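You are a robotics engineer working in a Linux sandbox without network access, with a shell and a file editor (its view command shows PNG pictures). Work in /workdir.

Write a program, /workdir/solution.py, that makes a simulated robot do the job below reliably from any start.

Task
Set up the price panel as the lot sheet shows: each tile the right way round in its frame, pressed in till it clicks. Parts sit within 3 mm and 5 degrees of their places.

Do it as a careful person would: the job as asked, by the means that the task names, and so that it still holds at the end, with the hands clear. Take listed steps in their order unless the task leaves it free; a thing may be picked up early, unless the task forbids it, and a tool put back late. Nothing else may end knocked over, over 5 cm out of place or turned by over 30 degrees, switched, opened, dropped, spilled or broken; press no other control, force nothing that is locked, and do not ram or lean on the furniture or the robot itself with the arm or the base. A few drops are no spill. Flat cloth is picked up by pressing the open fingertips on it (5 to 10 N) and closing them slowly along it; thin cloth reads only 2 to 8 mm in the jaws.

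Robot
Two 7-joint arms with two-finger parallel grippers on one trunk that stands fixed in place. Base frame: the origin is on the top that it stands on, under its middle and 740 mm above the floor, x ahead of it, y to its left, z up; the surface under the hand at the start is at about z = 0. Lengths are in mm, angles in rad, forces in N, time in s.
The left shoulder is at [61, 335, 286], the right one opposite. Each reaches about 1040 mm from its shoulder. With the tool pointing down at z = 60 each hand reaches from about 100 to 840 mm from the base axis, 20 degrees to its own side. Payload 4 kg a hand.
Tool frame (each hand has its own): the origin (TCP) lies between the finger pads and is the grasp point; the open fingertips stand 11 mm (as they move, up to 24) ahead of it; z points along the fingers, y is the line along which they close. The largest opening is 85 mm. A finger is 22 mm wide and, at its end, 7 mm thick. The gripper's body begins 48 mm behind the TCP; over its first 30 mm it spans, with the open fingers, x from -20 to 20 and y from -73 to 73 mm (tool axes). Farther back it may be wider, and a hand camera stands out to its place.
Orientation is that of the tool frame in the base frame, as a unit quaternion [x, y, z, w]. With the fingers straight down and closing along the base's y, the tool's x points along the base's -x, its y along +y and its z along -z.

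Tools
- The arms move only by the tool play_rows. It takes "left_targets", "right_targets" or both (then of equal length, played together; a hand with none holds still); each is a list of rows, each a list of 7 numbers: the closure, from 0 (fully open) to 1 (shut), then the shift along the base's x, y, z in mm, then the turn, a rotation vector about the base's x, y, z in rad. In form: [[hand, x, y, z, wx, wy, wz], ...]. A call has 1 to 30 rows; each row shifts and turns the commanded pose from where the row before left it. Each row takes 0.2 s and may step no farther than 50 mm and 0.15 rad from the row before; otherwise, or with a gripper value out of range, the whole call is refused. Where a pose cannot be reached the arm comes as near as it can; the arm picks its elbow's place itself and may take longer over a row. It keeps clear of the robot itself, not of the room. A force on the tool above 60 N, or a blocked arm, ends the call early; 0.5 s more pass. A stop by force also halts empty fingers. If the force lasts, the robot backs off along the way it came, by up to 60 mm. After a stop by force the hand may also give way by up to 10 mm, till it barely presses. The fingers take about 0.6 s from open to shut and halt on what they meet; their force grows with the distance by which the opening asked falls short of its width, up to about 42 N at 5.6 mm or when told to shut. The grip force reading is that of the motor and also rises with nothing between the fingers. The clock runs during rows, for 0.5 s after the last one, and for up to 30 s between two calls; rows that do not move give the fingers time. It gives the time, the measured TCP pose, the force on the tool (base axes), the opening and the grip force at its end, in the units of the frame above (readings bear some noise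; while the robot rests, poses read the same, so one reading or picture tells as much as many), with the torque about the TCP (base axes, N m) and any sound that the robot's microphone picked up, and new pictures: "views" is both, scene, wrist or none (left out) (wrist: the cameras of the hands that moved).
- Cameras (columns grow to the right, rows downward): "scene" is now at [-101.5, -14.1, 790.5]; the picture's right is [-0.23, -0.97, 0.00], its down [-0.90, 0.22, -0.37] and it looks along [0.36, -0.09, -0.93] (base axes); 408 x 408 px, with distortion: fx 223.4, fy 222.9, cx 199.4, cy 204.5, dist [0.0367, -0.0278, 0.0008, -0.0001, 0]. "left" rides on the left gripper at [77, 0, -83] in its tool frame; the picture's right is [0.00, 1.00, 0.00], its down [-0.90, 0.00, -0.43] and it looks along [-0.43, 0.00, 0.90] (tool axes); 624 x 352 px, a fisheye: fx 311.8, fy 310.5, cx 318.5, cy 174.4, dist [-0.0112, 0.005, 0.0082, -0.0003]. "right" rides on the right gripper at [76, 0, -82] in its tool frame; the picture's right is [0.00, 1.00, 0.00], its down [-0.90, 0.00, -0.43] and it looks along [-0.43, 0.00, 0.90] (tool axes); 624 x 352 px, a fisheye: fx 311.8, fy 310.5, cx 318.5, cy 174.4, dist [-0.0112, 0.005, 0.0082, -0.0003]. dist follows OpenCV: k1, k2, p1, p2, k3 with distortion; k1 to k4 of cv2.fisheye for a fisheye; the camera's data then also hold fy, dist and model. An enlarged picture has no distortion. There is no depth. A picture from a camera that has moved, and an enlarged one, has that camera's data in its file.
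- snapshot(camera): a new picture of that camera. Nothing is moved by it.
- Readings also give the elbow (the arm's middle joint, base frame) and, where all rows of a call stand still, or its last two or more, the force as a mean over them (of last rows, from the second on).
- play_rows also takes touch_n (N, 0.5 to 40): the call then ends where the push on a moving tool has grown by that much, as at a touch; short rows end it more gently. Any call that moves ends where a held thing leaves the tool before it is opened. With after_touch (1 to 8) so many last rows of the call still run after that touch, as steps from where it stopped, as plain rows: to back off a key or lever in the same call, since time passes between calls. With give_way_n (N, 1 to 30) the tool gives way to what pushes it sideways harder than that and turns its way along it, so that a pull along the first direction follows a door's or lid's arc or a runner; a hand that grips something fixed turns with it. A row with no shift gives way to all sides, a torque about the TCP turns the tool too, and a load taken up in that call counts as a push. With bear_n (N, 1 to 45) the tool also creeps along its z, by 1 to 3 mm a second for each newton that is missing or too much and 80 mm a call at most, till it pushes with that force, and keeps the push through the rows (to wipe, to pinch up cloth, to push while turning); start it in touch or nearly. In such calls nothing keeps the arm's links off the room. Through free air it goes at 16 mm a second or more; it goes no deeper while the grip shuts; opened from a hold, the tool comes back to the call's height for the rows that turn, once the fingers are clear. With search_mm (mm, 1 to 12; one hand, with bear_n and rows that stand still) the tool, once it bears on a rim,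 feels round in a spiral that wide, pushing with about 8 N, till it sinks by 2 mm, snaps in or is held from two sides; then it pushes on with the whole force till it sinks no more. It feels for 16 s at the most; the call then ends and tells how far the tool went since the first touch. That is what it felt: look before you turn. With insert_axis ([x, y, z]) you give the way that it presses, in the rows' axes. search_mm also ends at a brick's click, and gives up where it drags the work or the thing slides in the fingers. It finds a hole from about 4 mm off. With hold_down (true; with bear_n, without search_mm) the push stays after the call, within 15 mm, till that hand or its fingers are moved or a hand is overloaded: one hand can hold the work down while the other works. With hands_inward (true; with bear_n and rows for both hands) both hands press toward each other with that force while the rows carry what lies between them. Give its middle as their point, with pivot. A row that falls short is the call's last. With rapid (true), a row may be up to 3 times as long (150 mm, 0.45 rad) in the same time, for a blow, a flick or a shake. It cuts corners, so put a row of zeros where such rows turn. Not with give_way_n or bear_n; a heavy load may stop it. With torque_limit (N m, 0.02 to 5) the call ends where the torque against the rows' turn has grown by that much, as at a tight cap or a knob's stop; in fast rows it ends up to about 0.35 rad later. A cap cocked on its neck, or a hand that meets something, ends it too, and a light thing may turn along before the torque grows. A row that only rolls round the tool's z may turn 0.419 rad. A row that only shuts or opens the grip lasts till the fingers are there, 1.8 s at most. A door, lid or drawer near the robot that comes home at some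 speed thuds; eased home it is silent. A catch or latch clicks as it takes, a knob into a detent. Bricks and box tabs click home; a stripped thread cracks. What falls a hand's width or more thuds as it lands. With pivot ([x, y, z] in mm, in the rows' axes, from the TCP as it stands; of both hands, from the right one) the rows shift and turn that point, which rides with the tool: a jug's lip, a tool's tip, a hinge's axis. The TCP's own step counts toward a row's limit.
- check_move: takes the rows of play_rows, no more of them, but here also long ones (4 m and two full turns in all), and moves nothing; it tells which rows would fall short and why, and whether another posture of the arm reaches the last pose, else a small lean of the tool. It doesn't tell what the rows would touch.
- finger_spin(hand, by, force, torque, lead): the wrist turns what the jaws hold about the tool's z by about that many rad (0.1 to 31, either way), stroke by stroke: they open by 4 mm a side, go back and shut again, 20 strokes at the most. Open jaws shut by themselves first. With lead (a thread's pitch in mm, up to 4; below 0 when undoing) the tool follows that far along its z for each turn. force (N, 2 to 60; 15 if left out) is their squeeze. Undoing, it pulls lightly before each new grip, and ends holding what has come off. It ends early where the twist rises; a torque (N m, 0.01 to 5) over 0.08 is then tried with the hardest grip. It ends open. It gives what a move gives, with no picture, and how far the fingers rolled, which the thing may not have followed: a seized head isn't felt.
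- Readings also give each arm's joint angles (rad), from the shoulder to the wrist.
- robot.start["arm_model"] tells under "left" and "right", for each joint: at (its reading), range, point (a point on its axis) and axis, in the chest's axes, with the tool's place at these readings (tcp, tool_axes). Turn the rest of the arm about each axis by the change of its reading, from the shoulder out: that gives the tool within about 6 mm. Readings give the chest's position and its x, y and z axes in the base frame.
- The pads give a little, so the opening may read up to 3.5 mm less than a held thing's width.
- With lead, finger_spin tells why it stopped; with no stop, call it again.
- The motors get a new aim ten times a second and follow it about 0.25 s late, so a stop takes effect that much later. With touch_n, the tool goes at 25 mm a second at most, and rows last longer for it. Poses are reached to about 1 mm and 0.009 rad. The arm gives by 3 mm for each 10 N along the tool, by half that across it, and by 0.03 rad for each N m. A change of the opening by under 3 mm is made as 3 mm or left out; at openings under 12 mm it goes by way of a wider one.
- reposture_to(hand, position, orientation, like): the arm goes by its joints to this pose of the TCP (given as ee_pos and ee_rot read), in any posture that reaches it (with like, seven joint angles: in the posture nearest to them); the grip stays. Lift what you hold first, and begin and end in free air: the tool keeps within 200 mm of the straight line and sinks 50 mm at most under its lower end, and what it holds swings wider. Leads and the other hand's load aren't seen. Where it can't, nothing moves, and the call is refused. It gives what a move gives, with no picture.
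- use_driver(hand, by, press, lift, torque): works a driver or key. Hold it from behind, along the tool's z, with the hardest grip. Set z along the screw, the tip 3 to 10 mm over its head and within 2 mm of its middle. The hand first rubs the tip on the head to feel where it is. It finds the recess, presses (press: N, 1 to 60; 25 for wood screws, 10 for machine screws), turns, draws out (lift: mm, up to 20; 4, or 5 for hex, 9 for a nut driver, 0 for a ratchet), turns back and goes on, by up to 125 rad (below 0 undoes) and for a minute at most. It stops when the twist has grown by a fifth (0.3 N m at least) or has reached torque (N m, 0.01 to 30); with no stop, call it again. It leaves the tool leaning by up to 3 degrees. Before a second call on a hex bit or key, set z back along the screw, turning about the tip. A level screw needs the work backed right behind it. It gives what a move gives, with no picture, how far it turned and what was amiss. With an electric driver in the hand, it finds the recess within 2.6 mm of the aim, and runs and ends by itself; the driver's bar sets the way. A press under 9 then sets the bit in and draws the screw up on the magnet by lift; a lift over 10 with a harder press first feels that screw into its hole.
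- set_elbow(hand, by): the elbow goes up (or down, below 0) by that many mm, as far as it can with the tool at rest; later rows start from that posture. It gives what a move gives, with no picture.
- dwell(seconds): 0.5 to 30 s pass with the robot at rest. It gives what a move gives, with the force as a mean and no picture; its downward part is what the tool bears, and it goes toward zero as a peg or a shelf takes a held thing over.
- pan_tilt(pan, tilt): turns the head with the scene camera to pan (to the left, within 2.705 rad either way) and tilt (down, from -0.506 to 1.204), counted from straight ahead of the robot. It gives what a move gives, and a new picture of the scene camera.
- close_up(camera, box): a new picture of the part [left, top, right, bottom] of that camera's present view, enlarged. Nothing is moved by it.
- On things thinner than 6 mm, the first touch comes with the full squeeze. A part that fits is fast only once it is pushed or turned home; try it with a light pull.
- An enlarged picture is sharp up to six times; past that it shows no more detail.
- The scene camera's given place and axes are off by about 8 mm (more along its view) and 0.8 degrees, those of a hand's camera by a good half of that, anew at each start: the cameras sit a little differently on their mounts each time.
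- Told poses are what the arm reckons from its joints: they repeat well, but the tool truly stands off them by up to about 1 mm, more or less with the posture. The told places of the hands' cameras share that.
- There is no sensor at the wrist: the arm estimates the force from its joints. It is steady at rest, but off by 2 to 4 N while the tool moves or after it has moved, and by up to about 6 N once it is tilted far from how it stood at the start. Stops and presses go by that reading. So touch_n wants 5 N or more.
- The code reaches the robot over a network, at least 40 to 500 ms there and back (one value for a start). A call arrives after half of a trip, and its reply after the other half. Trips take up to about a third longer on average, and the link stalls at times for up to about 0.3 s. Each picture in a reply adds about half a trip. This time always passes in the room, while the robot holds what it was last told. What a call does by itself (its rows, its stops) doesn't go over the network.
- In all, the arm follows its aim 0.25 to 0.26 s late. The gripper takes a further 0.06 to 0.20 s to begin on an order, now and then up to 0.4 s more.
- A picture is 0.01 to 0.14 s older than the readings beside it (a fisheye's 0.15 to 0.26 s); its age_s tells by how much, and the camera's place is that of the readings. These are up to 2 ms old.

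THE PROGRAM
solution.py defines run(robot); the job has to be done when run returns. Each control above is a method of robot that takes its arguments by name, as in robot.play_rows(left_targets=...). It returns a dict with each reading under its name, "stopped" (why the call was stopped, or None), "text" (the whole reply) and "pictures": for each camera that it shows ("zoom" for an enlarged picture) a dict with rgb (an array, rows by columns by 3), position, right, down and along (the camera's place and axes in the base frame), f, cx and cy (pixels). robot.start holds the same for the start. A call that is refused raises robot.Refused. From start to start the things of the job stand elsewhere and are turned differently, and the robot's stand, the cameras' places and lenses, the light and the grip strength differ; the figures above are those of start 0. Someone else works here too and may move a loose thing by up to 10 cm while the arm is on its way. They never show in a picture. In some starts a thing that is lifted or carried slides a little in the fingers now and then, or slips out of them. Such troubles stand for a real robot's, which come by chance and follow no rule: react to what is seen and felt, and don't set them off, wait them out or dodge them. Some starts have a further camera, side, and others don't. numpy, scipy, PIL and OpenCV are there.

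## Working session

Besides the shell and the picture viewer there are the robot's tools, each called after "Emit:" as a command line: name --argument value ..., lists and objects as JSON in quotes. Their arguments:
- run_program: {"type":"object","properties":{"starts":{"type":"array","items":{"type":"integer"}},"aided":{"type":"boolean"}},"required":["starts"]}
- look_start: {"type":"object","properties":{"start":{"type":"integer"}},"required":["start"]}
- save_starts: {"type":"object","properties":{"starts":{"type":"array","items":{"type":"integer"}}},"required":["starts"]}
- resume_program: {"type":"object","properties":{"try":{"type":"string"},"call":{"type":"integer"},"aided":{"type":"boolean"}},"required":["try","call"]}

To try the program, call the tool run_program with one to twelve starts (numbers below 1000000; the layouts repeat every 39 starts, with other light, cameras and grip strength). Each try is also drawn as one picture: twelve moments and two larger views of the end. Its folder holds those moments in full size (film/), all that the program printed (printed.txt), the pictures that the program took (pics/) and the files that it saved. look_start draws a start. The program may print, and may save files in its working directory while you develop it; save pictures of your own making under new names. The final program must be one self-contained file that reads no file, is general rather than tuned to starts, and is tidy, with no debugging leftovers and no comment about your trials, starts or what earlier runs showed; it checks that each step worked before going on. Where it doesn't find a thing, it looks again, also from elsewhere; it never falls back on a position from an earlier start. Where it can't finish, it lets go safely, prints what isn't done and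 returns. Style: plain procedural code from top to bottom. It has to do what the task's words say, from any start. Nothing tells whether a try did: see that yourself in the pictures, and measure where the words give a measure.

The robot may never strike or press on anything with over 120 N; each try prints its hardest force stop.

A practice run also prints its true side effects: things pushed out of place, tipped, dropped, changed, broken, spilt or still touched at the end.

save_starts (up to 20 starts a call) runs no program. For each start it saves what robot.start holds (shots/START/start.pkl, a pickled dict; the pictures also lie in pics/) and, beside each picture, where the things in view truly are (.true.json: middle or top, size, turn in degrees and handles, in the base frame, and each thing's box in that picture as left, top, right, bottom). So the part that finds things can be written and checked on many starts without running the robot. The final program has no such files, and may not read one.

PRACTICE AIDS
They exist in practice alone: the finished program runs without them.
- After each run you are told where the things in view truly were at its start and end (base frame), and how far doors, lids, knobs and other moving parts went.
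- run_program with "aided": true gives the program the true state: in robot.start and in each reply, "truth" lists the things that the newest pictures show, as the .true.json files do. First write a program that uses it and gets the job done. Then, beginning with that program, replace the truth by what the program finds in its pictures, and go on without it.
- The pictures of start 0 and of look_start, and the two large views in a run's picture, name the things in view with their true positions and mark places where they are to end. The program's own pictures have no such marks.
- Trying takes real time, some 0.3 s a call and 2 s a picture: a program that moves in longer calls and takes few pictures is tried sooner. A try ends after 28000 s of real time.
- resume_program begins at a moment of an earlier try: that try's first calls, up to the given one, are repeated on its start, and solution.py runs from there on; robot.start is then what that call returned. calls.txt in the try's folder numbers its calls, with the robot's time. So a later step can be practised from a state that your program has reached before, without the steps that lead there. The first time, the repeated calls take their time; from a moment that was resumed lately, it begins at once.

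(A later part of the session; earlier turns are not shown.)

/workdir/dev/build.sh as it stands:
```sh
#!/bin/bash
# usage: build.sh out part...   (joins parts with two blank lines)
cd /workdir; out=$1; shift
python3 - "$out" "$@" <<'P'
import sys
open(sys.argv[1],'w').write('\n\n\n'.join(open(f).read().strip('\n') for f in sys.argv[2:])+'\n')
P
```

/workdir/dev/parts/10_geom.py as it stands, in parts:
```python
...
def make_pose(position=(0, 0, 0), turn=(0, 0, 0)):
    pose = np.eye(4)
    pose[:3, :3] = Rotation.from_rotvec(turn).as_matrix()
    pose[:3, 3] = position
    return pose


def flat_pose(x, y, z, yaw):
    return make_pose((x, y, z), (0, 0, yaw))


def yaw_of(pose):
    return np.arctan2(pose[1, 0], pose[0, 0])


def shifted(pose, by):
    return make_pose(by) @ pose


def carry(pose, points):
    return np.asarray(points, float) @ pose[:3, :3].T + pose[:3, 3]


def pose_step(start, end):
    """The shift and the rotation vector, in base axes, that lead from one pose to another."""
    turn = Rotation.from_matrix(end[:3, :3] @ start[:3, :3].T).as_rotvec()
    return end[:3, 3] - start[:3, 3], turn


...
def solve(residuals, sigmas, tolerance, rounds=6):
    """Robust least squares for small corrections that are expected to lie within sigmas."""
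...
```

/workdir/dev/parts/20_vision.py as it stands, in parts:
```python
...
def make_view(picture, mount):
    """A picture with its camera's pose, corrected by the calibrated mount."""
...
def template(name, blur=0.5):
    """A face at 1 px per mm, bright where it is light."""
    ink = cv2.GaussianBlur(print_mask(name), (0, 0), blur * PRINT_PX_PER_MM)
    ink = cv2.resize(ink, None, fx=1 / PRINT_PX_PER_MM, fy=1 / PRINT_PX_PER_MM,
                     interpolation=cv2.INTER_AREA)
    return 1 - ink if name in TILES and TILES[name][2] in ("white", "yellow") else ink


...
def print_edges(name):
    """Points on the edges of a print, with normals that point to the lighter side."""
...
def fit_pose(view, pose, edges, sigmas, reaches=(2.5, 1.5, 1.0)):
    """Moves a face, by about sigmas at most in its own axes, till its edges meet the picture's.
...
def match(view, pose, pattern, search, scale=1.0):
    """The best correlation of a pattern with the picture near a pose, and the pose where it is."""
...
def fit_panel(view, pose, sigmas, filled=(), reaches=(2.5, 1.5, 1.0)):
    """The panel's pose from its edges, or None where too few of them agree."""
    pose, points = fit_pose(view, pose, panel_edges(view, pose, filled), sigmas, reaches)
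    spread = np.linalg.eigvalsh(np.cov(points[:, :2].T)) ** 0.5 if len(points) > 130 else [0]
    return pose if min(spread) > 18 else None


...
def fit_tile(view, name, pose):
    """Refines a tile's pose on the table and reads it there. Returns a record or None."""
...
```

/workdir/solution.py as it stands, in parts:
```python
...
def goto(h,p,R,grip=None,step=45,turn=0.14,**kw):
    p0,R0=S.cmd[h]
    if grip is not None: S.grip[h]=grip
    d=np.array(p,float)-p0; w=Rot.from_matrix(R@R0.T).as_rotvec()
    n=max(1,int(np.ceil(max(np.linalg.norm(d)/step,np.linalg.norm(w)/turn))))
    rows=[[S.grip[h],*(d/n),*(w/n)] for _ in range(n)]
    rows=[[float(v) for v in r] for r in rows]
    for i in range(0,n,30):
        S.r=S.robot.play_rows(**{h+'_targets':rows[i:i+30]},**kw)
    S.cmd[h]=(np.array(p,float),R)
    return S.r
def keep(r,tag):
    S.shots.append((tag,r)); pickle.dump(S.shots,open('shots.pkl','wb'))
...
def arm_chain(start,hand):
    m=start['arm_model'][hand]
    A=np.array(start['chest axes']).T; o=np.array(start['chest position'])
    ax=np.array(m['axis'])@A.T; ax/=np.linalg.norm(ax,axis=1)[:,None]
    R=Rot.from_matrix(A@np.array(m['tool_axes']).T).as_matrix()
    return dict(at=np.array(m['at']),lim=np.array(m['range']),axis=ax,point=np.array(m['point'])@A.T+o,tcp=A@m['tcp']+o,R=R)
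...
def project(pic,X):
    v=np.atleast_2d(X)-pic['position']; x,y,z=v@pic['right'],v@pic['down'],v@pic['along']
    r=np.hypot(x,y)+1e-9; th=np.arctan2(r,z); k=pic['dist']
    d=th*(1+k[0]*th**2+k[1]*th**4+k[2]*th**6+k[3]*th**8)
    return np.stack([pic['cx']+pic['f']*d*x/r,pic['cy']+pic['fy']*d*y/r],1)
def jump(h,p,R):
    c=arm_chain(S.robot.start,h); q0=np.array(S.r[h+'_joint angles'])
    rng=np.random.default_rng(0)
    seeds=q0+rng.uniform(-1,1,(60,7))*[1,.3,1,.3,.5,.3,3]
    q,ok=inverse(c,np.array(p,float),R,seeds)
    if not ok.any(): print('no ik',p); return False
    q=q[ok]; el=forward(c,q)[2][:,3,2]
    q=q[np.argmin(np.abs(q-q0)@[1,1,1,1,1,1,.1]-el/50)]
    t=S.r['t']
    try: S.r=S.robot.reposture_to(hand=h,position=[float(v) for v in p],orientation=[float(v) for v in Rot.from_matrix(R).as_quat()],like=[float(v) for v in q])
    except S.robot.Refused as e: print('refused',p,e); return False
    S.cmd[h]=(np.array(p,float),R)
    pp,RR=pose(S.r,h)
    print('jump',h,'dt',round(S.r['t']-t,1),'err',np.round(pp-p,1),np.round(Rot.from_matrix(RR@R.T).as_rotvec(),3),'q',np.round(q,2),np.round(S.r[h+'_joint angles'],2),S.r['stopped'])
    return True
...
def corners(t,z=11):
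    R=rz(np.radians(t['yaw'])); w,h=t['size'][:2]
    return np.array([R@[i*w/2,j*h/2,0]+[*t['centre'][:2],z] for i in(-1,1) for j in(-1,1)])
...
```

View /tmp/a.png

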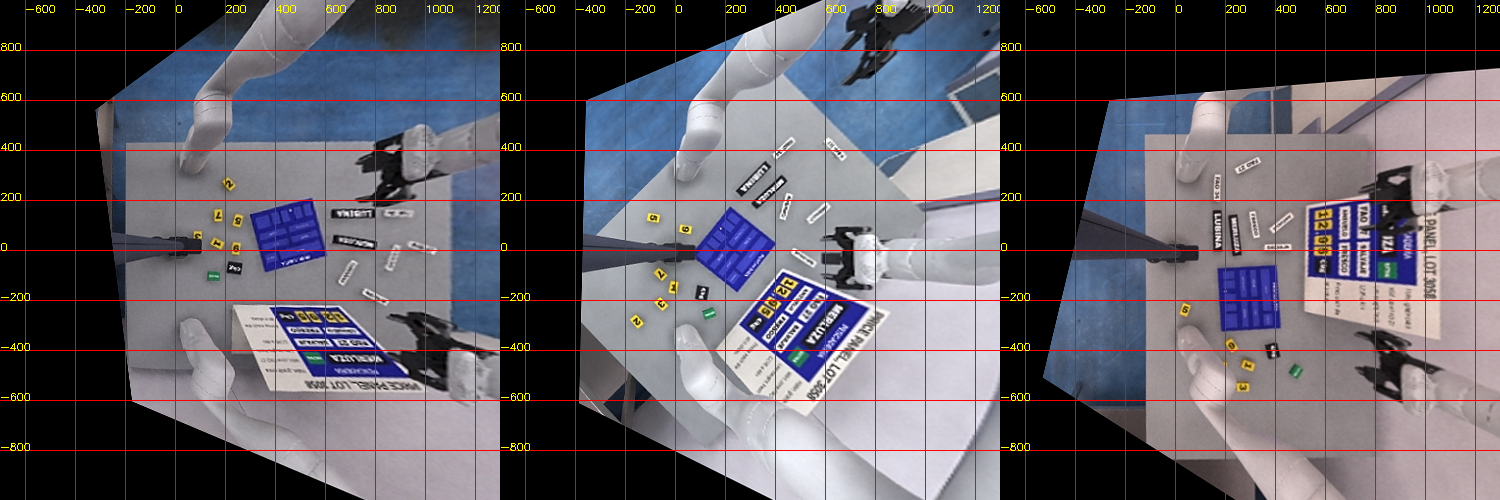

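```bash
cd /workdir
cat > dev/parts/30_arms.py <<'E'
# ---------------------------------------------------------------- the arms: model and planning

CAMERA_IN_TOOL = make_pose((77, 0, -83), (0, -0.444, 0)) @ make_pose(turn=(0, 0, np.pi / 2))
HAND_DOWN = make_pose(turn=(0, np.pi, 0))
PARKED = np.array([0, 0, 0, 0.4, 0, 1.5])

# Balls (x, y, z, radius) that stand for the head's mast, and for a hand in its tool frame.
MAST_BALLS = np.array(
    [(0, 0, 15, 52)]
    + [(x, y, 90, 18) for x in range(-105, 61, 15) for y in (-14, 14)]
    + [(5 - 0.19 * z, 0, z, 22) for z in range(100, 680, 20)]
    + [(-110, 0, 700, 50), (-110, 0, 780, 70)], float)
HAND_BALLS = np.array([(0, -52, -63, 22), (0, 52, -63, 22), (0, -25, -65, 22), (0, 25, -65, 22),
                       (0, 0, -110, 42), (77, 0, -95, 28), (50, 0, -125, 25),
                       (0, 0, -160, 48), (0, 0, -210, 46), (0, 0, -260, 48)], float)
LINK_BALLS = 13


def arm_chain(start, hand):
    model = start["arm_model"][hand]
    chest = make_pose(start["chest position"])
    chest[:3, :3] = np.array(start["chest axes"]).T
    tool = make_pose(model["tcp"])
    tool[:3, :3] = Rotation.from_matrix(np.array(model["tool_axes"]).T).as_matrix()
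    axes = np.array(model["axis"]) @ chest[:3, :3].T
    return SimpleNamespace(at=np.array(model["at"]), limits=np.array(model["range"]), tool=chest @ tool,
                           points=carry(chest, model["point"]),
                           axes=axes / np.linalg.norm(axes, axis=1, keepdims=True))


def forward(chain, joints):
    """For each row of joint angles: the tool's pose, and the joints' points and axes."""
    joints = np.atleast_2d(joints)
    frame = np.tile(np.eye(4), (len(joints), 1, 1))
    points, axes = np.zeros((2, len(joints), 7, 3))
    for j, (point, axis) in enumerate(zip(chain.points, chain.axes)):
        points[:, j] = frame[:, :3, :3] @ point + frame[:, :3, 3]
        axes[:, j] = frame[:, :3, :3] @ axis
        twist = np.zeros((4, 4))
        twist[:3, :3] = np.cross(np.eye(3), axis)
        twist[:3, 3] = np.cross(point, axis)
        angle = (joints[:, j] - chain.at[j])[:, None, None]
        frame = frame @ (np.eye(4) + np.sin(angle) * twist + (1 - np.cos(angle)) * (twist @ twist))
    return frame @ chain.tool, points, axes


def inverse(chain, poses, seeds, rounds=22, margin=0.07):
    """Joint angles near the seeds that reach the poses, and which of them do."""
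    joints = np.array(seeds, float)
    low, high = chain.limits[:, 0] + margin, chain.limits[:, 1] - margin
    low[3] += 0.15
    for _ in range(rounds):
        tool, points, axes = forward(chain, joints)
        turn = Rotation.from_matrix(poses[:, :3, :3] @ tool[:, :3, :3].transpose(0, 2, 1)).as_rotvec()
        error = np.hstack([(poses[:, :3, 3] - tool[:, :3, 3]) / 300, turn])
        jacobian = np.concatenate([np.cross(axes, tool[:, None, :3, 3] - points) / 300, axes], 2)
        square = jacobian.transpose(0, 2, 1) @ jacobian + 0.002 * np.eye(6)
        step = (jacobian @ np.linalg.solve(square, error[..., None]))[..., 0]
        joints += step / np.maximum(1, np.abs(step).max(1, keepdims=True) / 0.6)
        joints[:, ::2] = (joints[:, ::2] + np.pi) % (2 * np.pi) - np.pi
        joints[:, 1::2] = np.clip(joints[:, 1::2], low[1::2], high[1::2])
    return joints, (np.abs(error).max(1) < 0.003) & ((joints >= low) & (joints <= high)).all(1)


def joints_of(rig, hand):
    return np.array(rig.reading[hand + "_joint angles"], float)


def tool_pose(rig, hand):
    return make_pose(rig.reading[hand + "_ee_pos"],
                     Rotation.from_quat(rig.reading[hand + "_ee_rot"]).as_rotvec())


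def other(hand):
    return HANDS[1 - HANDS.index(hand)]


def tip_length(opening):
    """How far the fingertips stand ahead of the TCP."""
    return np.sqrt(57 ** 2 - (opening / 2 - 6) ** 2) - 32.8


def arm_balls(rig, hand, joints, opening):
    """Balls along the links, the hand and the fingers, for each row of joint angles."""
    tool, points, _ = forward(rig.chain[hand], joints)
    shoulder, elbow, wrist = points[:, 1, None], points[:, 3, None], points[:, 5, None]
    links = np.concatenate([shoulder + np.linspace(0.2, 1, 7)[:, None] * (elbow - shoulder),
                            elbow + np.linspace(1 / 6, 1, 6)[:, None] * (wrist - elbow)], 1)
    fingers = [ball for side in (-1, 1) for ball in (
        (0, side * (opening / 2 + 18), -28, 20), (0, side * (opening / 2 + 5), -3, 14))]
    local = np.vstack([HAND_BALLS, fingers])
    held = local[:, :3] @ tool[:, :3, :3].transpose(0, 2, 1) + tool[:, None, :3, 3]
    radii = np.r_[np.linspace(62, 48, LINK_BALLS), local[:, 3]]
    return np.concatenate([links, held], 1), radii, tool


def column_balls(rig, hand):
    x, y, _ = rig.chain[hand].points[0]
    return np.array([(x, y, z, 48 if z < 200 else 60) for z in range(10, 291, 35)])


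def robot_balls(rig, hand, other_joints):
    """All of the robot but this hand's own arm."""
    centres, radii, _ = arm_balls(rig, other(hand), other_joints, 85)
    return np.vstack([MAST_BALLS, column_balls(rig, other(hand)), np.c_[centres[0], radii]])


def ball_gap(centres, radii, balls):
    flat = centres.reshape(-1, 3)
    square = (flat ** 2).sum(1)[:, None] - 2 * flat @ balls[:, :3].T + (balls[:, :3] ** 2).sum(1)
    gap = (np.sqrt(np.maximum(square, 0)) - balls[:, 3]).min(1)
    return (gap.reshape(centres.shape[:2]) - radii).min(1)


def sheet_gap(rig, points):
    """How far points lie outside the wedge of the lot sheet and its stand."""
    if rig.sheet is None:
        return points[..., 2] - SHEET_SIZE[2] - 10
    x, y, z = np.moveaxis(carry(np.linalg.inv(rig.sheet), points), -1, 0)
    front = z * np.cos(SHEET_LEAN) - (y + SHEET_SIZE[1] / 2 + 3) * np.sin(SHEET_LEAN)
    profile = np.max([front, z - SHEET_SIZE[2], y - SHEET_SIZE[1] / 2], 0)
    side = np.abs(x) - SHEET_SIZE[0] / 2
    return np.where((profile > 0) & (side > 0), np.hypot(profile, side), np.maximum(profile, side))


def work_area(rig):
    """The outward normals and the offsets of the sides of the area that the job takes up."""
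    spots = rig.start_spots + [tile.pose[:2, 3] for tile in rig.tiles.values()]
    spots += [pose[:2, 3] for pose in (rig.panel, rig.sheet) if pose is not None]
    hull = cv2.convexHull(np.array(spots, np.float32))[:, 0]
    sides = np.roll(hull, -1, 0) - hull
    normals = sides[:, ::-1] * [1, -1] / np.linalg.norm(sides, axis=1, keepdims=True)
    return normals, (normals * hull).sum(1)


def clearance(rig, hand, joints, opening, other_joints=None, floor=None):
    """For each row of joint angles, the room left to the robot, the sheet, the table and the wall.

    The wall stands behind the sheet, so on that side the arm stays over the work area.
    With floor, the fingertips and a held tile have to stay that high, too.
    """
    centres, radii, tool = arm_balls(rig, hand, joints, opening)
    table = (centres[..., 2] - radii)[:, :-4].min(1) - RIM_TOP
    if floor is not None:
        ahead = np.vstack([[[0, side * opening / 2, tip_length(opening)] for side in (-1, 1)], rig.load[hand]])
        ahead = ahead @ tool[:, :3, :3].transpose(0, 2, 1) + tool[:, None, :3, 3]
        table = np.minimum(table, ahead[..., 2].min(1) - floor)
        centres, radii = np.concatenate([centres, ahead], 1), np.r_[radii, np.full(ahead.shape[1], 12)]
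    other_joints = joints_of(rig, other(hand)) if other_joints is None else other_joints
    own = slice(LINK_BALLS - 1, None)
    upper_arm = np.linalg.norm(centres[:, own, None] - centres[:, None, :5], axis=3) - radii[:5]
    normals, offsets = work_area(rig)
    walled = normals @ rig.sheet[:2, 1] > 0.6 if rig.sheet is not None else np.ones(len(normals), bool)
    leeway = np.where(walled, np.where(np.arange(len(radii)) < LINK_BALLS - 2, 55, 115)[:, None], 230)
    return np.min([
        table,
        (sheet_gap(rig, centres) - radii).min(1) - 4,
        ball_gap(centres, radii, robot_balls(rig, hand, other_joints)),
        ball_gap(centres[:, own], radii[own], column_balls(rig, hand)),
        (upper_arm.min(2) - radii[own]).min(1),
        (offsets + leeway - centres[..., :2] @ normals.T).min((1, 2)),
    ], 0)


def postures(rig, hand, poses, opening, other_joints=None, rise=0.0, floor=None):
    """For each tool pose the handiest posture and its cost, which is infinite where there is none.

    With rise, the pose that much higher has to be within reach as well, and its posture is given.
    """
    chain, poses = rig.chain[hand], np.array(poses)
    best, cost = np.zeros((len(poses), 7)), np.full(len(poses), np.inf)
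    reach = poses[:, :3, 3] - 309.5 * poses[:, :3, 2] - chain.points[1]
    near = np.nonzero(np.abs(np.linalg.norm(reach, axis=1) - 495) < 255)[0]
    if not len(near):
        return best, cost
    swings = np.array([(0, 0.5), (0.35, 0.5), (-0.35, 0.5), (0.8, 0.6), (-0.8, 0.6), (1.4, 0.7), (-1.4, 0.7)])
    which = np.repeat(near, len(swings))
    swing, lean = np.tile(swings, (len(near), 1)).T
    seeds = np.tile([0, 0, 0, 1.6, 0, 1.0, 0], (len(which), 1))
    seeds[:, 0] = chain.axes[0, 2] * np.arctan2(reach[which, 1], reach[which, 0]) + swing
    seeds[:, 1], seeds[:, 2] = lean, swing
    tool, _, axes = forward(chain, seeds)
    seeds[:, 6] = np.arctan2((np.cross(tool[:, :3, 0], poses[which, :3, 0]) * axes[:, 6]).sum(1),
                             (tool[:, :3, 0] * poses[which, :3, 0]).sum(1))
    joints, good = inverse(chain, poses[which], seeds)
    room = clearance(rig, hand, joints, opening, other_joints, floor)
    slack = np.minimum(joints - chain.limits[:, 0], chain.limits[:, 1] - joints).min(1)
    if rise:
        lower = joints
        joints, also = inverse(chain, shifted(poses[which], (0, 0, rise)), lower, 8)
        good &= also & (np.abs(joints - lower).max(1) < 0.9)
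        room = np.minimum(room, clearance(rig, hand, joints, opening, other_joints))
        slack = np.minimum(slack, np.minimum(joints - chain.limits[:, 0], chain.limits[:, 1] - joints).min(1))
    costs = (np.abs(joints - joints_of(rig, hand)).max(1) * 0.25 + np.abs(swing) * 0.5
             + np.clip(1 - room / 40, 0, 1) * 2 + np.clip(1 - slack / 0.3, 0, 1) * 2)
    costs = np.where(good & (room > 0), costs, np.inf).reshape(len(near), -1)
    best[near] = joints.reshape(len(near), -1, 7)[np.arange(len(near)), costs.argmin(1)]
    cost[near] = costs.min(1)
    return best, cost


def plan_path(rig, hand, goal):
    """Postures that lead to the goal by straight moves of the joints, or None."""
    chain, start = rig.chain[hand], joints_of(rig, hand)
    opening = rig.reading[hand + "_finger_gap"]
    ends = np.array([start, goal])
    room_at_ends = clearance(rig, hand, ends, opening, floor=20)

    def free(a, b):
        way = np.linspace(a, b, int(np.abs(b - a)[:6].max() / 0.04 + abs(b - a)[6] / 0.15) + 2)
        wanted = (room_at_ends - 3 + 25 * np.abs(way[:, None] - ends).max(2)).min(1).clip(None, 22)
        return (clearance(rig, hand, way, opening, floor=20) >= wanted).all()

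    if free(start, goal):
        return [goal]
    # Grow a tree from each end, upward at first, till the two can be joined.
    trees = [[[start]], [[goal]]]
    for tree, end in zip(trees, ends):
        for height in (60, 150, 300):
            raised, good = inverse(chain, shifted(forward(chain, end)[0], (0, 0, height)), [tree[-1][-1]], 10)
            if good[0] and free(tree[-1][-1], raised[0]):
                tree.append(tree[-1] + [raised[0]])
    pairs = sorted(((a, b) for a in trees[0] for b in trees[1]), key=lambda pair: len(pair[0]) + len(pair[1]))
    route = next((a + b[::-1] for a, b in pairs if free(a[-1], b[-1])), None)
    low, high = chain.limits[:, 0] + 0.1, chain.limits[:, 1] - 0.1
    for attempt in range(0 if route else 1500):
        grown, waiting = trees[attempt % 2], trees[1 - attempt % 2]
        aim = start + rig.random.random(7) * (goal - start) + rig.random.normal(0, 0.5, 7)
        branch = min(grown, key=lambda way: np.abs(way[-1] - aim).sum())
        step = np.clip(aim, low, high) - branch[-1]
        aim = branch[-1] + step * min(1, 0.7 / np.abs(step).max())
        if free(branch[-1], aim):
            grown.append(branch + [aim])
            facing = min(waiting, key=lambda way: np.abs(way[-1] - aim).sum())
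            if free(aim, facing[-1]):
                route = (grown[-1] + facing[::-1])[::1 if attempt % 2 == 0 else -1]
                break
    if not route:
        return None
    path, at = [], 0
    while at < len(route) - 1:
        at = next(k for k in range(len(route) - 1, at, -1) if k == at + 1 or free(route[at], route[k]))
        path.append(route[at])
    return path


# ---------------------------------------------------------------- the arms: moving

def remember(rig, reply):
    rig.reading = {**rig.reading, **reply}
    return reply


def travel(rig, hand, goal):
    """Takes the arm through free air to a posture. Returns whether it got there."""
    chain = rig.chain[hand]
    for waypoint in plan_path(rig, hand, goal) or []:
        start = joints_of(rig, hand)
        places = forward(chain, np.linspace(start, waypoint, 9))[0][:, :3, 3]
        bow = np.linalg.norm(places - np.linspace(places[0], places[-1], 9), axis=1).max()
        for joints in np.linspace(start, waypoint, int(np.sqrt(bow / 60)) + 2)[1:]:
            pose = forward(chain, joints)[0][0]
            try:
                reply = remember(rig, rig.robot.reposture_to(
                    hand=hand, position=pose[:3, 3].tolist(), like=joints.tolist(),
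                    orientation=Rotation.from_matrix(pose[:3, :3]).as_quat().tolist()))
            except rig.robot.Refused:
                return False
            if reply["stopped"] or np.abs(joints_of(rig, hand) - joints).max() > 0.8:
                return False
    return np.linalg.norm(tool_pose(rig, hand)[:3, 3] - forward(chain, goal)[0][0, :3, 3]) < 10


def play(rig, hand, rows, **options):
    rows = [[float(rig.closure[hand]), *map(float, row)] for row in rows]
    return remember(rig, rig.robot.play_rows(**{hand + "_targets": rows}, **options))


def glide(rig, hand, target, stride=30.0, **options):
    """Moves the tool in a straight line."""
    shift, turn = pose_step(tool_pose(rig, hand), target)
    count = int(min(29, max(np.linalg.norm(shift) / stride, np.linalg.norm(turn) / 0.12))) + 1
    return play(rig, hand, [np.r_[shift, turn] / count] * count, **options)


def settle(rig, hand, target, within=0.3):
    """Glides to a pose and takes out what the motors leave over. Returns whether it is near."""
    for _ in range(3):
        glide(rig, hand, target)
        shift, turn = pose_step(tool_pose(rig, hand), target)
        miss = max(np.linalg.norm(shift), 80 * np.linalg.norm(turn))
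        if miss < within:
            break
    return miss < 2.0


def lift(rig, hand, by):
    return glide(rig, hand, shifted(tool_pose(rig, hand), (0, 0, by)))


def set_opening(rig, hand, opening):
    rig.closure[hand] = float(np.clip(1 - opening / 85, 0, 1))
    return play(rig, hand, [np.zeros(6)])


def parked_joints(rig, hand):
    return np.r_[PARKED, joints_of(rig, hand)[6].clip(-2.9, 2.9)]


def park(rig, hand):
    """Stands the arm upright, out of the other's way."""
    goal = parked_joints(rig, hand)
    return np.abs(joints_of(rig, hand) - goal).max() < 0.3 or travel(rig, hand, goal)


def make_rig(robot):
    start = robot.start
    chain = {hand: arm_chain(start, hand) for hand in HANDS}
    spots = [spot[:2] for hand in HANDS for spot in (chain[hand].points[1], chain[hand].tool[:3, 3])]
    return SimpleNamespace(
        robot=robot, reading=dict(start), chain=chain, start_spots=spots, random=np.random.default_rng(0),
        closure={hand: 0.0 for hand in HANDS}, load={hand: np.zeros((0, 3)) for hand in HANDS},
        mount={hand: np.eye(4) for hand in HANDS}, panel=None, sheet=None, tiles={}, seated={})
E
cat > dev/parts/40_look.py <<'E'
# ---------------------------------------------------------------- looking

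def snapshot(rig, hand):
    return make_view(rig.robot.snapshot(camera=hand)["pictures"][hand], rig.mount[hand])


def close_up(rig, hand, view, points, border=8):
    """An enlarged picture of the part of the hand camera's present view that holds the points."""
    pixels = project(view, points)
    middle = (pixels.min(0) + pixels.max(0)) / 2
    half = np.minimum(np.maximum(np.ptp(pixels, axis=0) / 2 + border, 40), view.size / 2 - 1)
    middle = np.clip(middle, half, view.size - 1 - half)
    box = [int(value) for value in (*(middle - half), *(middle + half))]
    return make_view(rig.robot.close_up(camera=hand, box=box)["pictures"]["zoom"], rig.mount[hand])
E
cat > /tmp/exp.py <<'E'
import pickle
def brief(r,h): 
    ks=[l for l in r['text'].split('\n') if not any(l.startswith(p) for p in('left_','right_','chest','head','t:','left joints','right joints'))]
    print('  ',r['t'],r[h+'_ee_pos'],'F',r[h+'_ft_force'],'gap',r[h+'_finger_gap'],r[h+'_grip_force'],'stopped',r['stopped'],ks,[k for k in r if 'sound' in k])
def tp(t,z): return flat_pose(*t['centre'][:2],z,np.radians(t['yaw']))
def run(robot):
    rig=make_rig(robot); T={t['name']:t for t in robot.start['truth']}; keep=[]
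    rig.sheet=tp(T['lot sheet'],0); rig.panel=tp(T['price panel'],6)
    h='left'; o='right'
    # observer
    def observe(X,frm,tag):
        eye=np.array(X)+frm; z=-np.array(frm,float)/np.linalg.norm(frm); x=np.cross([0,0,1],z); x/=np.linalg.norm(x)
        P=[]
        for s in(1,-1):
            c=make_pose(eye); c[:3,:3]=np.c_[s*x,np.cross(z,s*x),z]; P.append(c@np.linalg.inv(CAMERA_IN_TOOL))
        q,c=postures(rig,o,P,85,floor=20); print('obs',c, c.min()<99 and travel(rig,o,q[c.argmin()]))
    def shot(X,tag):
        v=snapshot(rig,o); keep.append((tag,v)); keep.append((tag,close_up(rig,o,v,np.array([X]),10)))
    print(CAMERA_IN_TOOL.round(2))
    spot=flat_pose(400,230,0,0)@HAND_DOWN
    q,c=postures(rig,h,[shifted(spot,(0,0,50))],85); print(c,travel(rig,h,q[0]))
    for g in (85,56,40,24,0):
        brief(set_opening(rig,h,g),h)
        glide(rig,h,shifted(spot,(0,0,tip_length(g)+6))); r=glide(rig,h,shifted(spot,(0,0,0)),stride=2,touch_n=6); brief(r,h); print('model',tip_length(r[h+'_finger_gap']))
        brief(play(rig,h,[np.zeros(6)]*3),h)
        brief(lift(rig,h,15),h)
    lift(rig,h,40)
    for name,tn,fi,dx,dy in (('FRESCO','fresh tile',5,0,0),('SALVAJE','wild caught tile',3,0,1.8),('MERLUZA','hake tile',0,0,0)):
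        print('==',name); w,hh,_=TILES[name]
        tile=tp(T[tn],11); frame=rig.panel@make_pose((*FRAMES[fi][:2],11))
        set_opening(rig,h,hh+10)
        G=[make_pose((0,0,tip_length(hh)-7.5),(0,0,f))@HAND_DOWN for f in(0,np.pi)]
        q,c=postures(rig,h,[tile@g for g in G],hh+10,parked_joints(rig,o),60); q2,c2=postures(rig,h,[frame@g for g in G],hh,parked_joints(rig,o),35); k=(c+c2).argmin(); print(c,c2)
        print('park',park(rig,o),'travel',travel(rig,h,q[k]))
        v=snapshot(rig,h); keep.append(('pre',v)); t=fit_tile(v,name,match(v,tile,template(name),8)[1]); print(t.name,t.score,np.round(t.pose[:3,3]-tile[:3,3],2),np.degrees(yaw_of(t.pose)-yaw_of(tile)))
        glide(rig,h,shifted(tile@G[k],(0,0,14))); brief(glide(rig,h,tile@G[k],stride=5,touch_n=10),h)
        brief(set_opening(rig,h,0),h); inhand=np.linalg.inv(tool_pose(rig,h))@tile
        brief(lift(rig,h,60),h)
        print(travel(rig,h,q2[k]))
        for up in (35,10):
            settle(rig,h,shifted(frame@G[k],(0,0,up))); brief(rig.reading,h)
            v=snapshot(rig,h); keep.append(('hover',v,tool_pose(rig,h))); z=close_up(rig,h,v,carry(tool_pose(rig,h)@inhand,corners(w,hh))); keep.append(('hoverz',z,tool_pose(rig,h)))
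            for u in (v,z):
                guess=match(u,tool_pose(rig,h)@inhand,template(name),6)[1]
                tt,pts=fit_pose(u,guess,print_edges(name),(3,3,3,.02,.1,.03)); d=np.linalg.inv(tool_pose(rig,h)@inhand)@tt
                print('inhand',len(pts),d[:3,3].round(2),np.degrees(Rotation.from_matrix(d[:3,:3]).as_rotvec()).round(2))
            pp=fit_panel(v,rig.panel,(4,4,3,.01,.01,.02),reaches=(5,2.5,1.5,1))
            d=np.linalg.inv(rig.panel)@pp; print('panel',d[:3,3].round(2),np.degrees(Rotation.from_matrix(d[:3,:3]).as_rotvec()).round(2))
        goal=pp@make_pose((FRAMES[fi][0]+dx,FRAMES[fi][1]+dy,11+8))
        tool=goal@np.linalg.inv(tt)@tool_pose(rig,h)
        tool=flat_pose(*tool[:3,3],yaw_of(tool)+np.pi)@HAND_DOWN
        settle(rig,h,tool); brief(rig.reading,h)
        observe(frame[:3,3],[-20,-270,130],'obs'); shot(frame[:3,3],'above')
        brief(glide(rig,h,shifted(tool,(0,0,-12)),stride=1.5,touch_n=8),h); shot(frame[:3,3],'touch')
        brief(set_opening(rig,h,hh+8),h); brief(lift(rig,h,18),h); shot(frame[:3,3],'released'); brief(set_opening(rig,h,0),h)
        for f in (8,10,10,10,10):
            r=glide(rig,h,shifted(tool_pose(rig,h),(0,0,-20 if f==8 else -6)),stride=1,touch_n=f); brief(r,h)
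            if 'click' in r['text'] or r[h+'_ft_force'][2]>45: break
        brief(play(rig,h,[np.zeros(6)]*3),h)
        brief(lift(rig,h,50),h); shot(frame[:3,3],'pressed')
        pickle.dump(keep,open('keep.pkl','wb'))
E
dev/build.sh solution.py dev/parts/[0-4]* /tmp/exp.py dev/parts/90*
```

```text
(no output)
```

Emit:
run_program --starts '[0]' --aided true

```text
start 0: the program ran to its end; ended at 213 s after 153 calls; force stops 0; side effects: none; picture: runs/006_start0/film.png
truly, at the start (base frame, mm): price panel middle [297.0, -178.0, 6.0], turned -87.0 degrees; hake tile middle [245.0, 72.0, 6.0], turned -84.0 degrees; grade tile middle [477.0, -464.0, 6.0], turned -127.0 degrees; northern zone tile middle [298.0, 349.0, 6.0], turned -154.0 degrees; wild caught tile middle [413.0, 23.0, 6.0], turned 1.0 degrees; line caught tile middle [430.0, 120.0, 6.0], turned -142.0 degrees; fresh tile middle [321.0, 113.0, 6.0], turned -80.0 degrees; number one tile middle [287.0, -438.0, 6.0], turned -112.0 degrees; number two tile middle [134.0, -575.0, 6.0], turned 58.0 degrees; number nine tile middle [223.0, -361.0, 6.0], turned 33.0 degrees; number five tile middle [42.0, -220.0, 6.0], turned -21.0 degrees; unit tile middle [386.0, -385.0, 6.0], turned -77.0 degrees; lot sheet middle [621.0, -25.0, 133.0], turned -92.0 degrees; sea bass tile middle [175.0, 90.0, 6.0], turned -90.0 degrees; number three tile middle [265.0, -520.0, 6.0], turned -91.0 degrees; number seven tile middle [180.0, -440.0, 6.0], turned -88.0 degrees
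truly, at the end (base frame, mm): price panel middle [297.0, -178.0, 6.0], turned -87.0 degrees; hake tile middle [364.0, -146.0, 15.0], turned -87.0 degrees; grade tile middle [477.0, -464.0, 6.0], turned -127.0 degrees; northern zone tile middle [298.0, 349.0, 6.0], turned -154.0 degrees; wild caught tile middle [324.0, -235.0, 15.0], turned -87.0 degrees; line caught tile middle [430.0, 120.0, 6.0], turned -142.0 degrees; fresh tile middle [279.0, -237.0, 15.0], turned -87.0 degrees; number one tile middle [287.0, -438.0, 6.0], turned -112.0 degrees; number nine tile middle [223.0, -361.0, 6.0], turned 33.0 degrees; number five tile middle [42.0, -220.0, 6.0], turned -21.0 degrees; unit tile middle [386.0, -385.0, 6.0], turned -77.0 degrees; number seven tile middle [180.0, -440.0, 6.0], turned -88.0 degrees; number three tile middle [265.0, -520.0, 6.0], turned -91.0 degrees; lot sheet middle [621.0, -25.0, 133.0], turned -92.0 degrees; sea bass tile middle [175.0, 90.0, 6.0], turned -90.0 degrees
was asked; the commanded pose now lies on the row's line, as far along as the tool got"] []
   192.2 [363.4, -146.8, 36.7] F [-0.1, 0.0, 1.7] gap 42.8 0.0 stopped None [] []
   193.2 [363.3, -146.3, 54.6] F [0.2, 0.1, 0.3] gap 42.8 0.0 stopped None [] []
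   195.8 [363.4, -146.4, 54.4] F [0.3, 0.3, 0.6] gap 0.0 33.8 stopped None [] []
   199.8 [363.4, -146.7, 44.0] F [0.9, -0.3, 2.7] gap 0.0 33.7 stopped stopped in row 16 (left hand): the force on the tool changed by as much as was asked; the commanded pose now lies on the row's line, as far along as the tool got ["stopped in row 16 (left hand): the force on the tool changed by as much as was asked; the commanded pose now lies on the row's line, as far along as the tool got"] []
   202.1 [363.3, -146.6, 44.0] F [1.0, -0.4, 2.6] gap 0.0 33.7 stopped stopped in row 7 (left hand): the force on the tool changed by as much as was asked; the commanded pose now lies on the row's line, as far along as the tool got ["stopped in row 7 (left hand): the force on the tool changed by as much as was asked; the commanded pose now lies on the row's line, as far along as the tool got"] []
   204.4 [363.3, -146.5, 44.0] F [0.6, 0.0, 2.5] gap 0.0 33.0 stopped stopped in row 7 (left hand): the force on the tool changed by as much as was asked; the commanded pose now lies on the row's line, as far along as the tool got ["stopped in row 7 (left hand): the force on the tool changed by as much as was asked; the commanded pose now lies on the row's line, as far along as the tool got"] []
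   206.8 [363.4, -146.5, 44.0] F [0.7, -0.4, 2.0] gap 0.0 34.0 stopped stopped in row 7 (left hand): the force on the tool changed by as much as was asked; the commanded pose now lies on the row's line, as far along as the tool got ["stopped in row 7 (left hand): the force on the tool changed by as much as was asked; the commanded pose now lies on the row's line, as far along as the tool got"] []
   209.2 [363.4, -146.6, 44.0] F [0.7, -0.1, 2.0] gap 0.0 33.5 stopped stopped in row 7 (left hand): the force on the tool changed by as much as was asked; the commanded pose now lies on the row's line, as far along as the tool got ["stopped in row 7 (left hand): the force on the tool changed by as much as was asked; the commanded pose now lies on the row's line, as far along as the tool got"] []
   210.5 [363.4, -146.6, 44.1] F [0.8, -0.4, 1.7] gap 0.0 33.5 stopped None [] []
   211.6 [362.7, -146.1, 94.0] F [0.4, 0.8, 0.3] gap 0.0 33.5 stopped None [] []
```

```bash
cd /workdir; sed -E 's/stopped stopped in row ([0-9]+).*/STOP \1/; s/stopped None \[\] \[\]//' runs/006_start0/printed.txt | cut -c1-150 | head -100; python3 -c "
import pickle,cv2,numpy as np
k=pickle.load(open('runs/006_start0/keep.pkl','rb'))
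print([x[0] for x in k][:14])
f=lambda i:k[i][1].rgb[::-1,::-1,::-1].astype(np.uint8)
r=lambda i:cv2.resize(f(i),(416,416),interpolation=cv2.INTER_AREA)
cv2.imwrite('/tmp/a.png',np.vstack([np.hstack([f(1),f(3)]),np.hstack([f(5),f(13+3)]),np.hstack([r(6),r(8),r(12)])]))
"
```

```text
[[  0.    -0.9   -0.43  77.  ]
 [  1.     0.     0.     0.  ]
 [  0.    -0.43   0.9  -83.  ]
 [  0.     0.     0.     1.  ]]
[0.39978326] True
   4.4 [400.2, 229.7, 50.0] F [0.4, -0.6, 1.8] gap 85.1 0.0 
   7.5 [399.3, 230.1, 10.7] F [0.6, -0.3, 2.3] gap 85.1 0.3 STOP 6
model 10.938970038170773
   8.8 [399.5, 230.1, 10.7] F [1.0, -0.2, 2.0] gap 85.1 0.3 
   9.8 [399.9, 230.2, 26.2] F [0.5, 0.3, 0.2] gap 85.1 0.0 
   11.1 [399.2, 230.3, 25.8] F [1.6, -0.3, 0.9] gap 56.4 0.1 
   13.8 [400.7, 230.0, 19.7] F [0.4, -0.3, 2.1] gap 56.4 0.4 STOP 5
model 19.699142850145662
   15.2 [400.6, 230.0, 19.7] F [0.2, 0.0, 1.9] gap 56.4 0.2 
   16.1 [400.0, 229.7, 34.4] F [0.7, 0.2, -0.5] gap 56.4 0.0 
   17.5 [400.2, 229.8, 34.2] F [0.8, 0.2, -0.4] gap 40.5 0.0 
   20.4 [400.5, 230.0, 22.4] F [0.4, 0.4, 2.2] gap 40.5 0.1 STOP 6
model 22.390012683455694
   21.8 [400.6, 230.0, 22.5] F [0.7, 0.4, 1.9] gap 40.5 0.2 
   22.7 [400.2, 230.0, 37.3] F [0.9, -0.4, 0.2] gap 40.5 0.0 
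   23.9 [400.3, 230.1, 37.3] F [0.7, -0.4, 0.2] gap 24.4 0.0 
   26.8 [399.6, 230.4, 24.0] F [0.6, 0.5, 1.9] gap 24.4 0.0 STOP 6
model 23.86180371290699
   28.1 [399.8, 230.5, 24.0] F [0.7, 0.7, 1.5] gap 24.4 0.1 
   29.1 [400.5, 230.3, 39.2] F [0.0, -0.2, -1.2] gap 24.4 0.1 
   30.2 [400.0, 230.2, 38.7] F [0.1, 0.3, -0.5] gap 0.0 30.8 
   33.0 [400.4, 229.7, 24.0] F [0.0, -0.4, 2.9] gap 0.0 30.6 STOP 5
model 23.883330883073555
   34.3 [400.3, 229.8, 24.0] F [-0.1, -0.2, 2.6] gap 0.0 30.4 
   35.3 [400.5, 230.1, 39.8] F [1.0, 0.9, 0.0] gap 0.0 30.4 
== FRESCO
[1.25458373 0.46912244] [1.48811441 0.56322355]
park True travel True
FRESCO 0.9896466732025146 [ 0.37  1.82 -0.  ] 0.04276303146136667
   54.2 [321.3, 113.2, 27.5] F [0.8, 0.9, 2.1] gap 34.0 0.0 
   55.6 [321.3, 113.3, 27.8] F [0.1, 0.4, 1.1] gap 23.9 42.0 
   56.9 [320.9, 113.1, 88.4] F [0.6, 0.2, -0.6] gap 23.9 41.9 
True
   63.2 [279.1, -237.1, 68.1] F [0.5, 0.8, 0.8] gap 23.9 41.7 
inhand 495 [-1.94  1.23 -3.02] [ 0.08 -0.36  0.51]
inhand 500 [-2.42  0.98 -3.37] [-0.2   0.1   0.54]
panel [-2.54  0.63  0.4 ] [-0.07  0.12  0.07]
   67.0 [279.2, -237.3, 43.3] F [0.2, 0.3, 0.5] gap 23.9 41.4 
inhand 493 [-2.34  1.12 -3.18] [ 0.09 -0.31  0.56]
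inhand 500 [-2.73  0.88 -3.3 ] [-0.23  0.07  0.58]
panel [-2.89  0.59  0.66] [-0.11  0.19  0.06]
   70.6 [279.3, -237.2, 44.8] F [0.6, -0.1, 0.1] gap 23.9 42.1 
obs [inf inf] False
   73.9 [278.9, -237.6, 39.2] F [-0.6, -0.1, 2.1] gap 23.9 42.4 STOP 8
   76.0 [278.8, -237.1, 39.2] F [-0.7, -0.9, 0.8] gap 31.5 0.1 
   77.0 [279.4, -236.5, 56.6] F [0.6, -0.6, -0.5] gap 31.5 0.1 
   79.1 [279.4, -236.8, 56.7] F [0.2, -0.7, -0.2] gap 0.0 34.0 
   83.6 [278.8, -237.3, 44.0] F [1.0, -0.5, 2.4] gap 0.0 31.7 STOP 19
   85.7 [278.8, -237.7, 43.9] F [-0.3, 1.5, 11.1] gap 0.0 32.1 
   88.1 [278.7, -237.7, 44.0] F [0.2, 1.0, 2.7] gap 0.0 33.2 STOP 7
   90.2 [279.0, -237.7, 43.9] F [-1.1, 1.6, 10.9] gap 0.0 31.8 
   92.5 [279.0, -237.6, 44.0] F [-0.2, 1.1, 1.8] gap 0.0 31.9 STOP 7
   93.8 [279.3, -236.8, 44.1] F [0.5, -0.5, 1.2] gap 0.0 34.1 
   95.0 [278.7, -236.4, 94.2] F [0.5, 0.3, 0.7] gap 0.0 33.1 
== SALVAJE
[0.52750373 0.25787036] [0.76352597 0.02191074]
park True travel True
SALVAJE 0.9816333055496216 [-0.02  0.17 -0.  ] 0.26103947028296826
   104.0 [413.2, 23.7, 27.1] F [-0.1, -0.4, 2.1] gap 34.0 0.1 
   105.6 [413.2, 23.6, 27.0] F [-0.1, -0.3, 2.2] gap 23.9 41.7 
   106.9 [413.3, 23.6, 88.0] F [0.1, 1.5, -1.4] gap 23.9 42.1 
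True
   112.0 [321.1, -235.1, 68.5] F [1.4, 1.4, 0.8] gap 23.9 41.6 
inhand 500 [-1.47  1.54 -0.49] [ 0.19 -0.36  0.24]
inhand 500 [-1.88  1.29 -0.63] [0.02 0.   0.28]
panel [-2.54  0.42  0.55] [0.04 0.14 0.04]
   115.8 [320.9, -236.1, 43.5] F [0.1, 0.3, -0.1] gap 23.9 42.0 
inhand 499 [-1.57  1.68 -0.47] [ 0.09 -0.36  0.25]
inhand 500 [-2.04  1.53 -0.62] [-0.01  0.07  0.27]
panel [-2.86  0.52  0.5 ] [-0.03  0.07  0.04]
   119.5 [322.7, -234.4, 42.3] F [-0.4, 0.1, 0.3] gap 23.9 41.9 
obs [inf inf] False
   122.5 [322.6, -234.6, 38.3] F [0.6, -0.1, 2.9] gap 23.9 41.6 STOP 7
   124.4 [322.5, -234.3, 38.1] F [1.1, 0.1, 1.4] gap 31.5 0.1 
   125.4 [323.0, -233.9, 56.2] F [0.2, -1.0, -0.2] gap 31.5 0.2 
   127.3 [323.2, -233.9, 56.4] F [0.0, -1.0, -0.2] gap 0.0 33.7 
   131.4 [322.4, -234.3, 45.0] F [0.2, 0.7, 1.8] gap 0.0 33.9 STOP 17
   133.7 [322.4, -234.5, 45.0] F [0.4, 0.7, 1.7] gap 0.0 33.5 STOP 7
   136.1 [322.3, -234.3, 45.0] F [0.1, 0.7, 2.0] gap 0.0 33.4 STOP 7
   138.5 [322.3, -234.3, 45.0] F [0.0, 0.6, 1.8] gap 0.0 33.6 STOP 7
   140.9 [322.3, -234.2, 44.9] F [-0.1, 0.6, 1.5] gap 0.0 33.5 STOP 7
   142.2 [322.3, -234.2, 45.0] F [-0.1, 0.7, 1.1] gap 0.0 33.3 
   143.4 [322.3, -234.1, 94.9] F [0.5, 0.9, -1.4] gap 0.0 33.8 
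== MERLUZA
[1.08692499 0.62539524] [0.74834989 0.07533321]
park True travel True
MERLUZA 0.987102210521698 [ 0.34  1.25 -0.  ] -0.1440178985066311
   152.4 [245.3, 71.3, 27.2] F [0.7, 1.3, 2.4] gap 44.4 0.1 
   154.3 [245.4, 71.4, 27.4] F [0.9, 1.2, 2.4] gap 34.0 41.5 
   155.6 [244.7, 71.8, 87.1] F [0.7, 0.7, -0.2] gap 34.0 41.2 
True
   161.7 [363.6, -145.5, 67.6] F [0.2, 0.7, 0.3] gap 34.0 41.8 
inhand 495 [-2.35  1.21 -0.85] [-0.22 -0.09 -0.1 ]
inhand 500 [-2.56  1.02 -0.81] [-0.17  0.12 -0.08]
panel [-2.06  0.66  0.56] [0.03 0.03 0.01]
['pre', 'hover', 'hoverz', 'hover', 'hoverz', 'above', 'above', 'touch', 'touch', 'released', 'released', 'pressed', 'pressed', 'pre']
```

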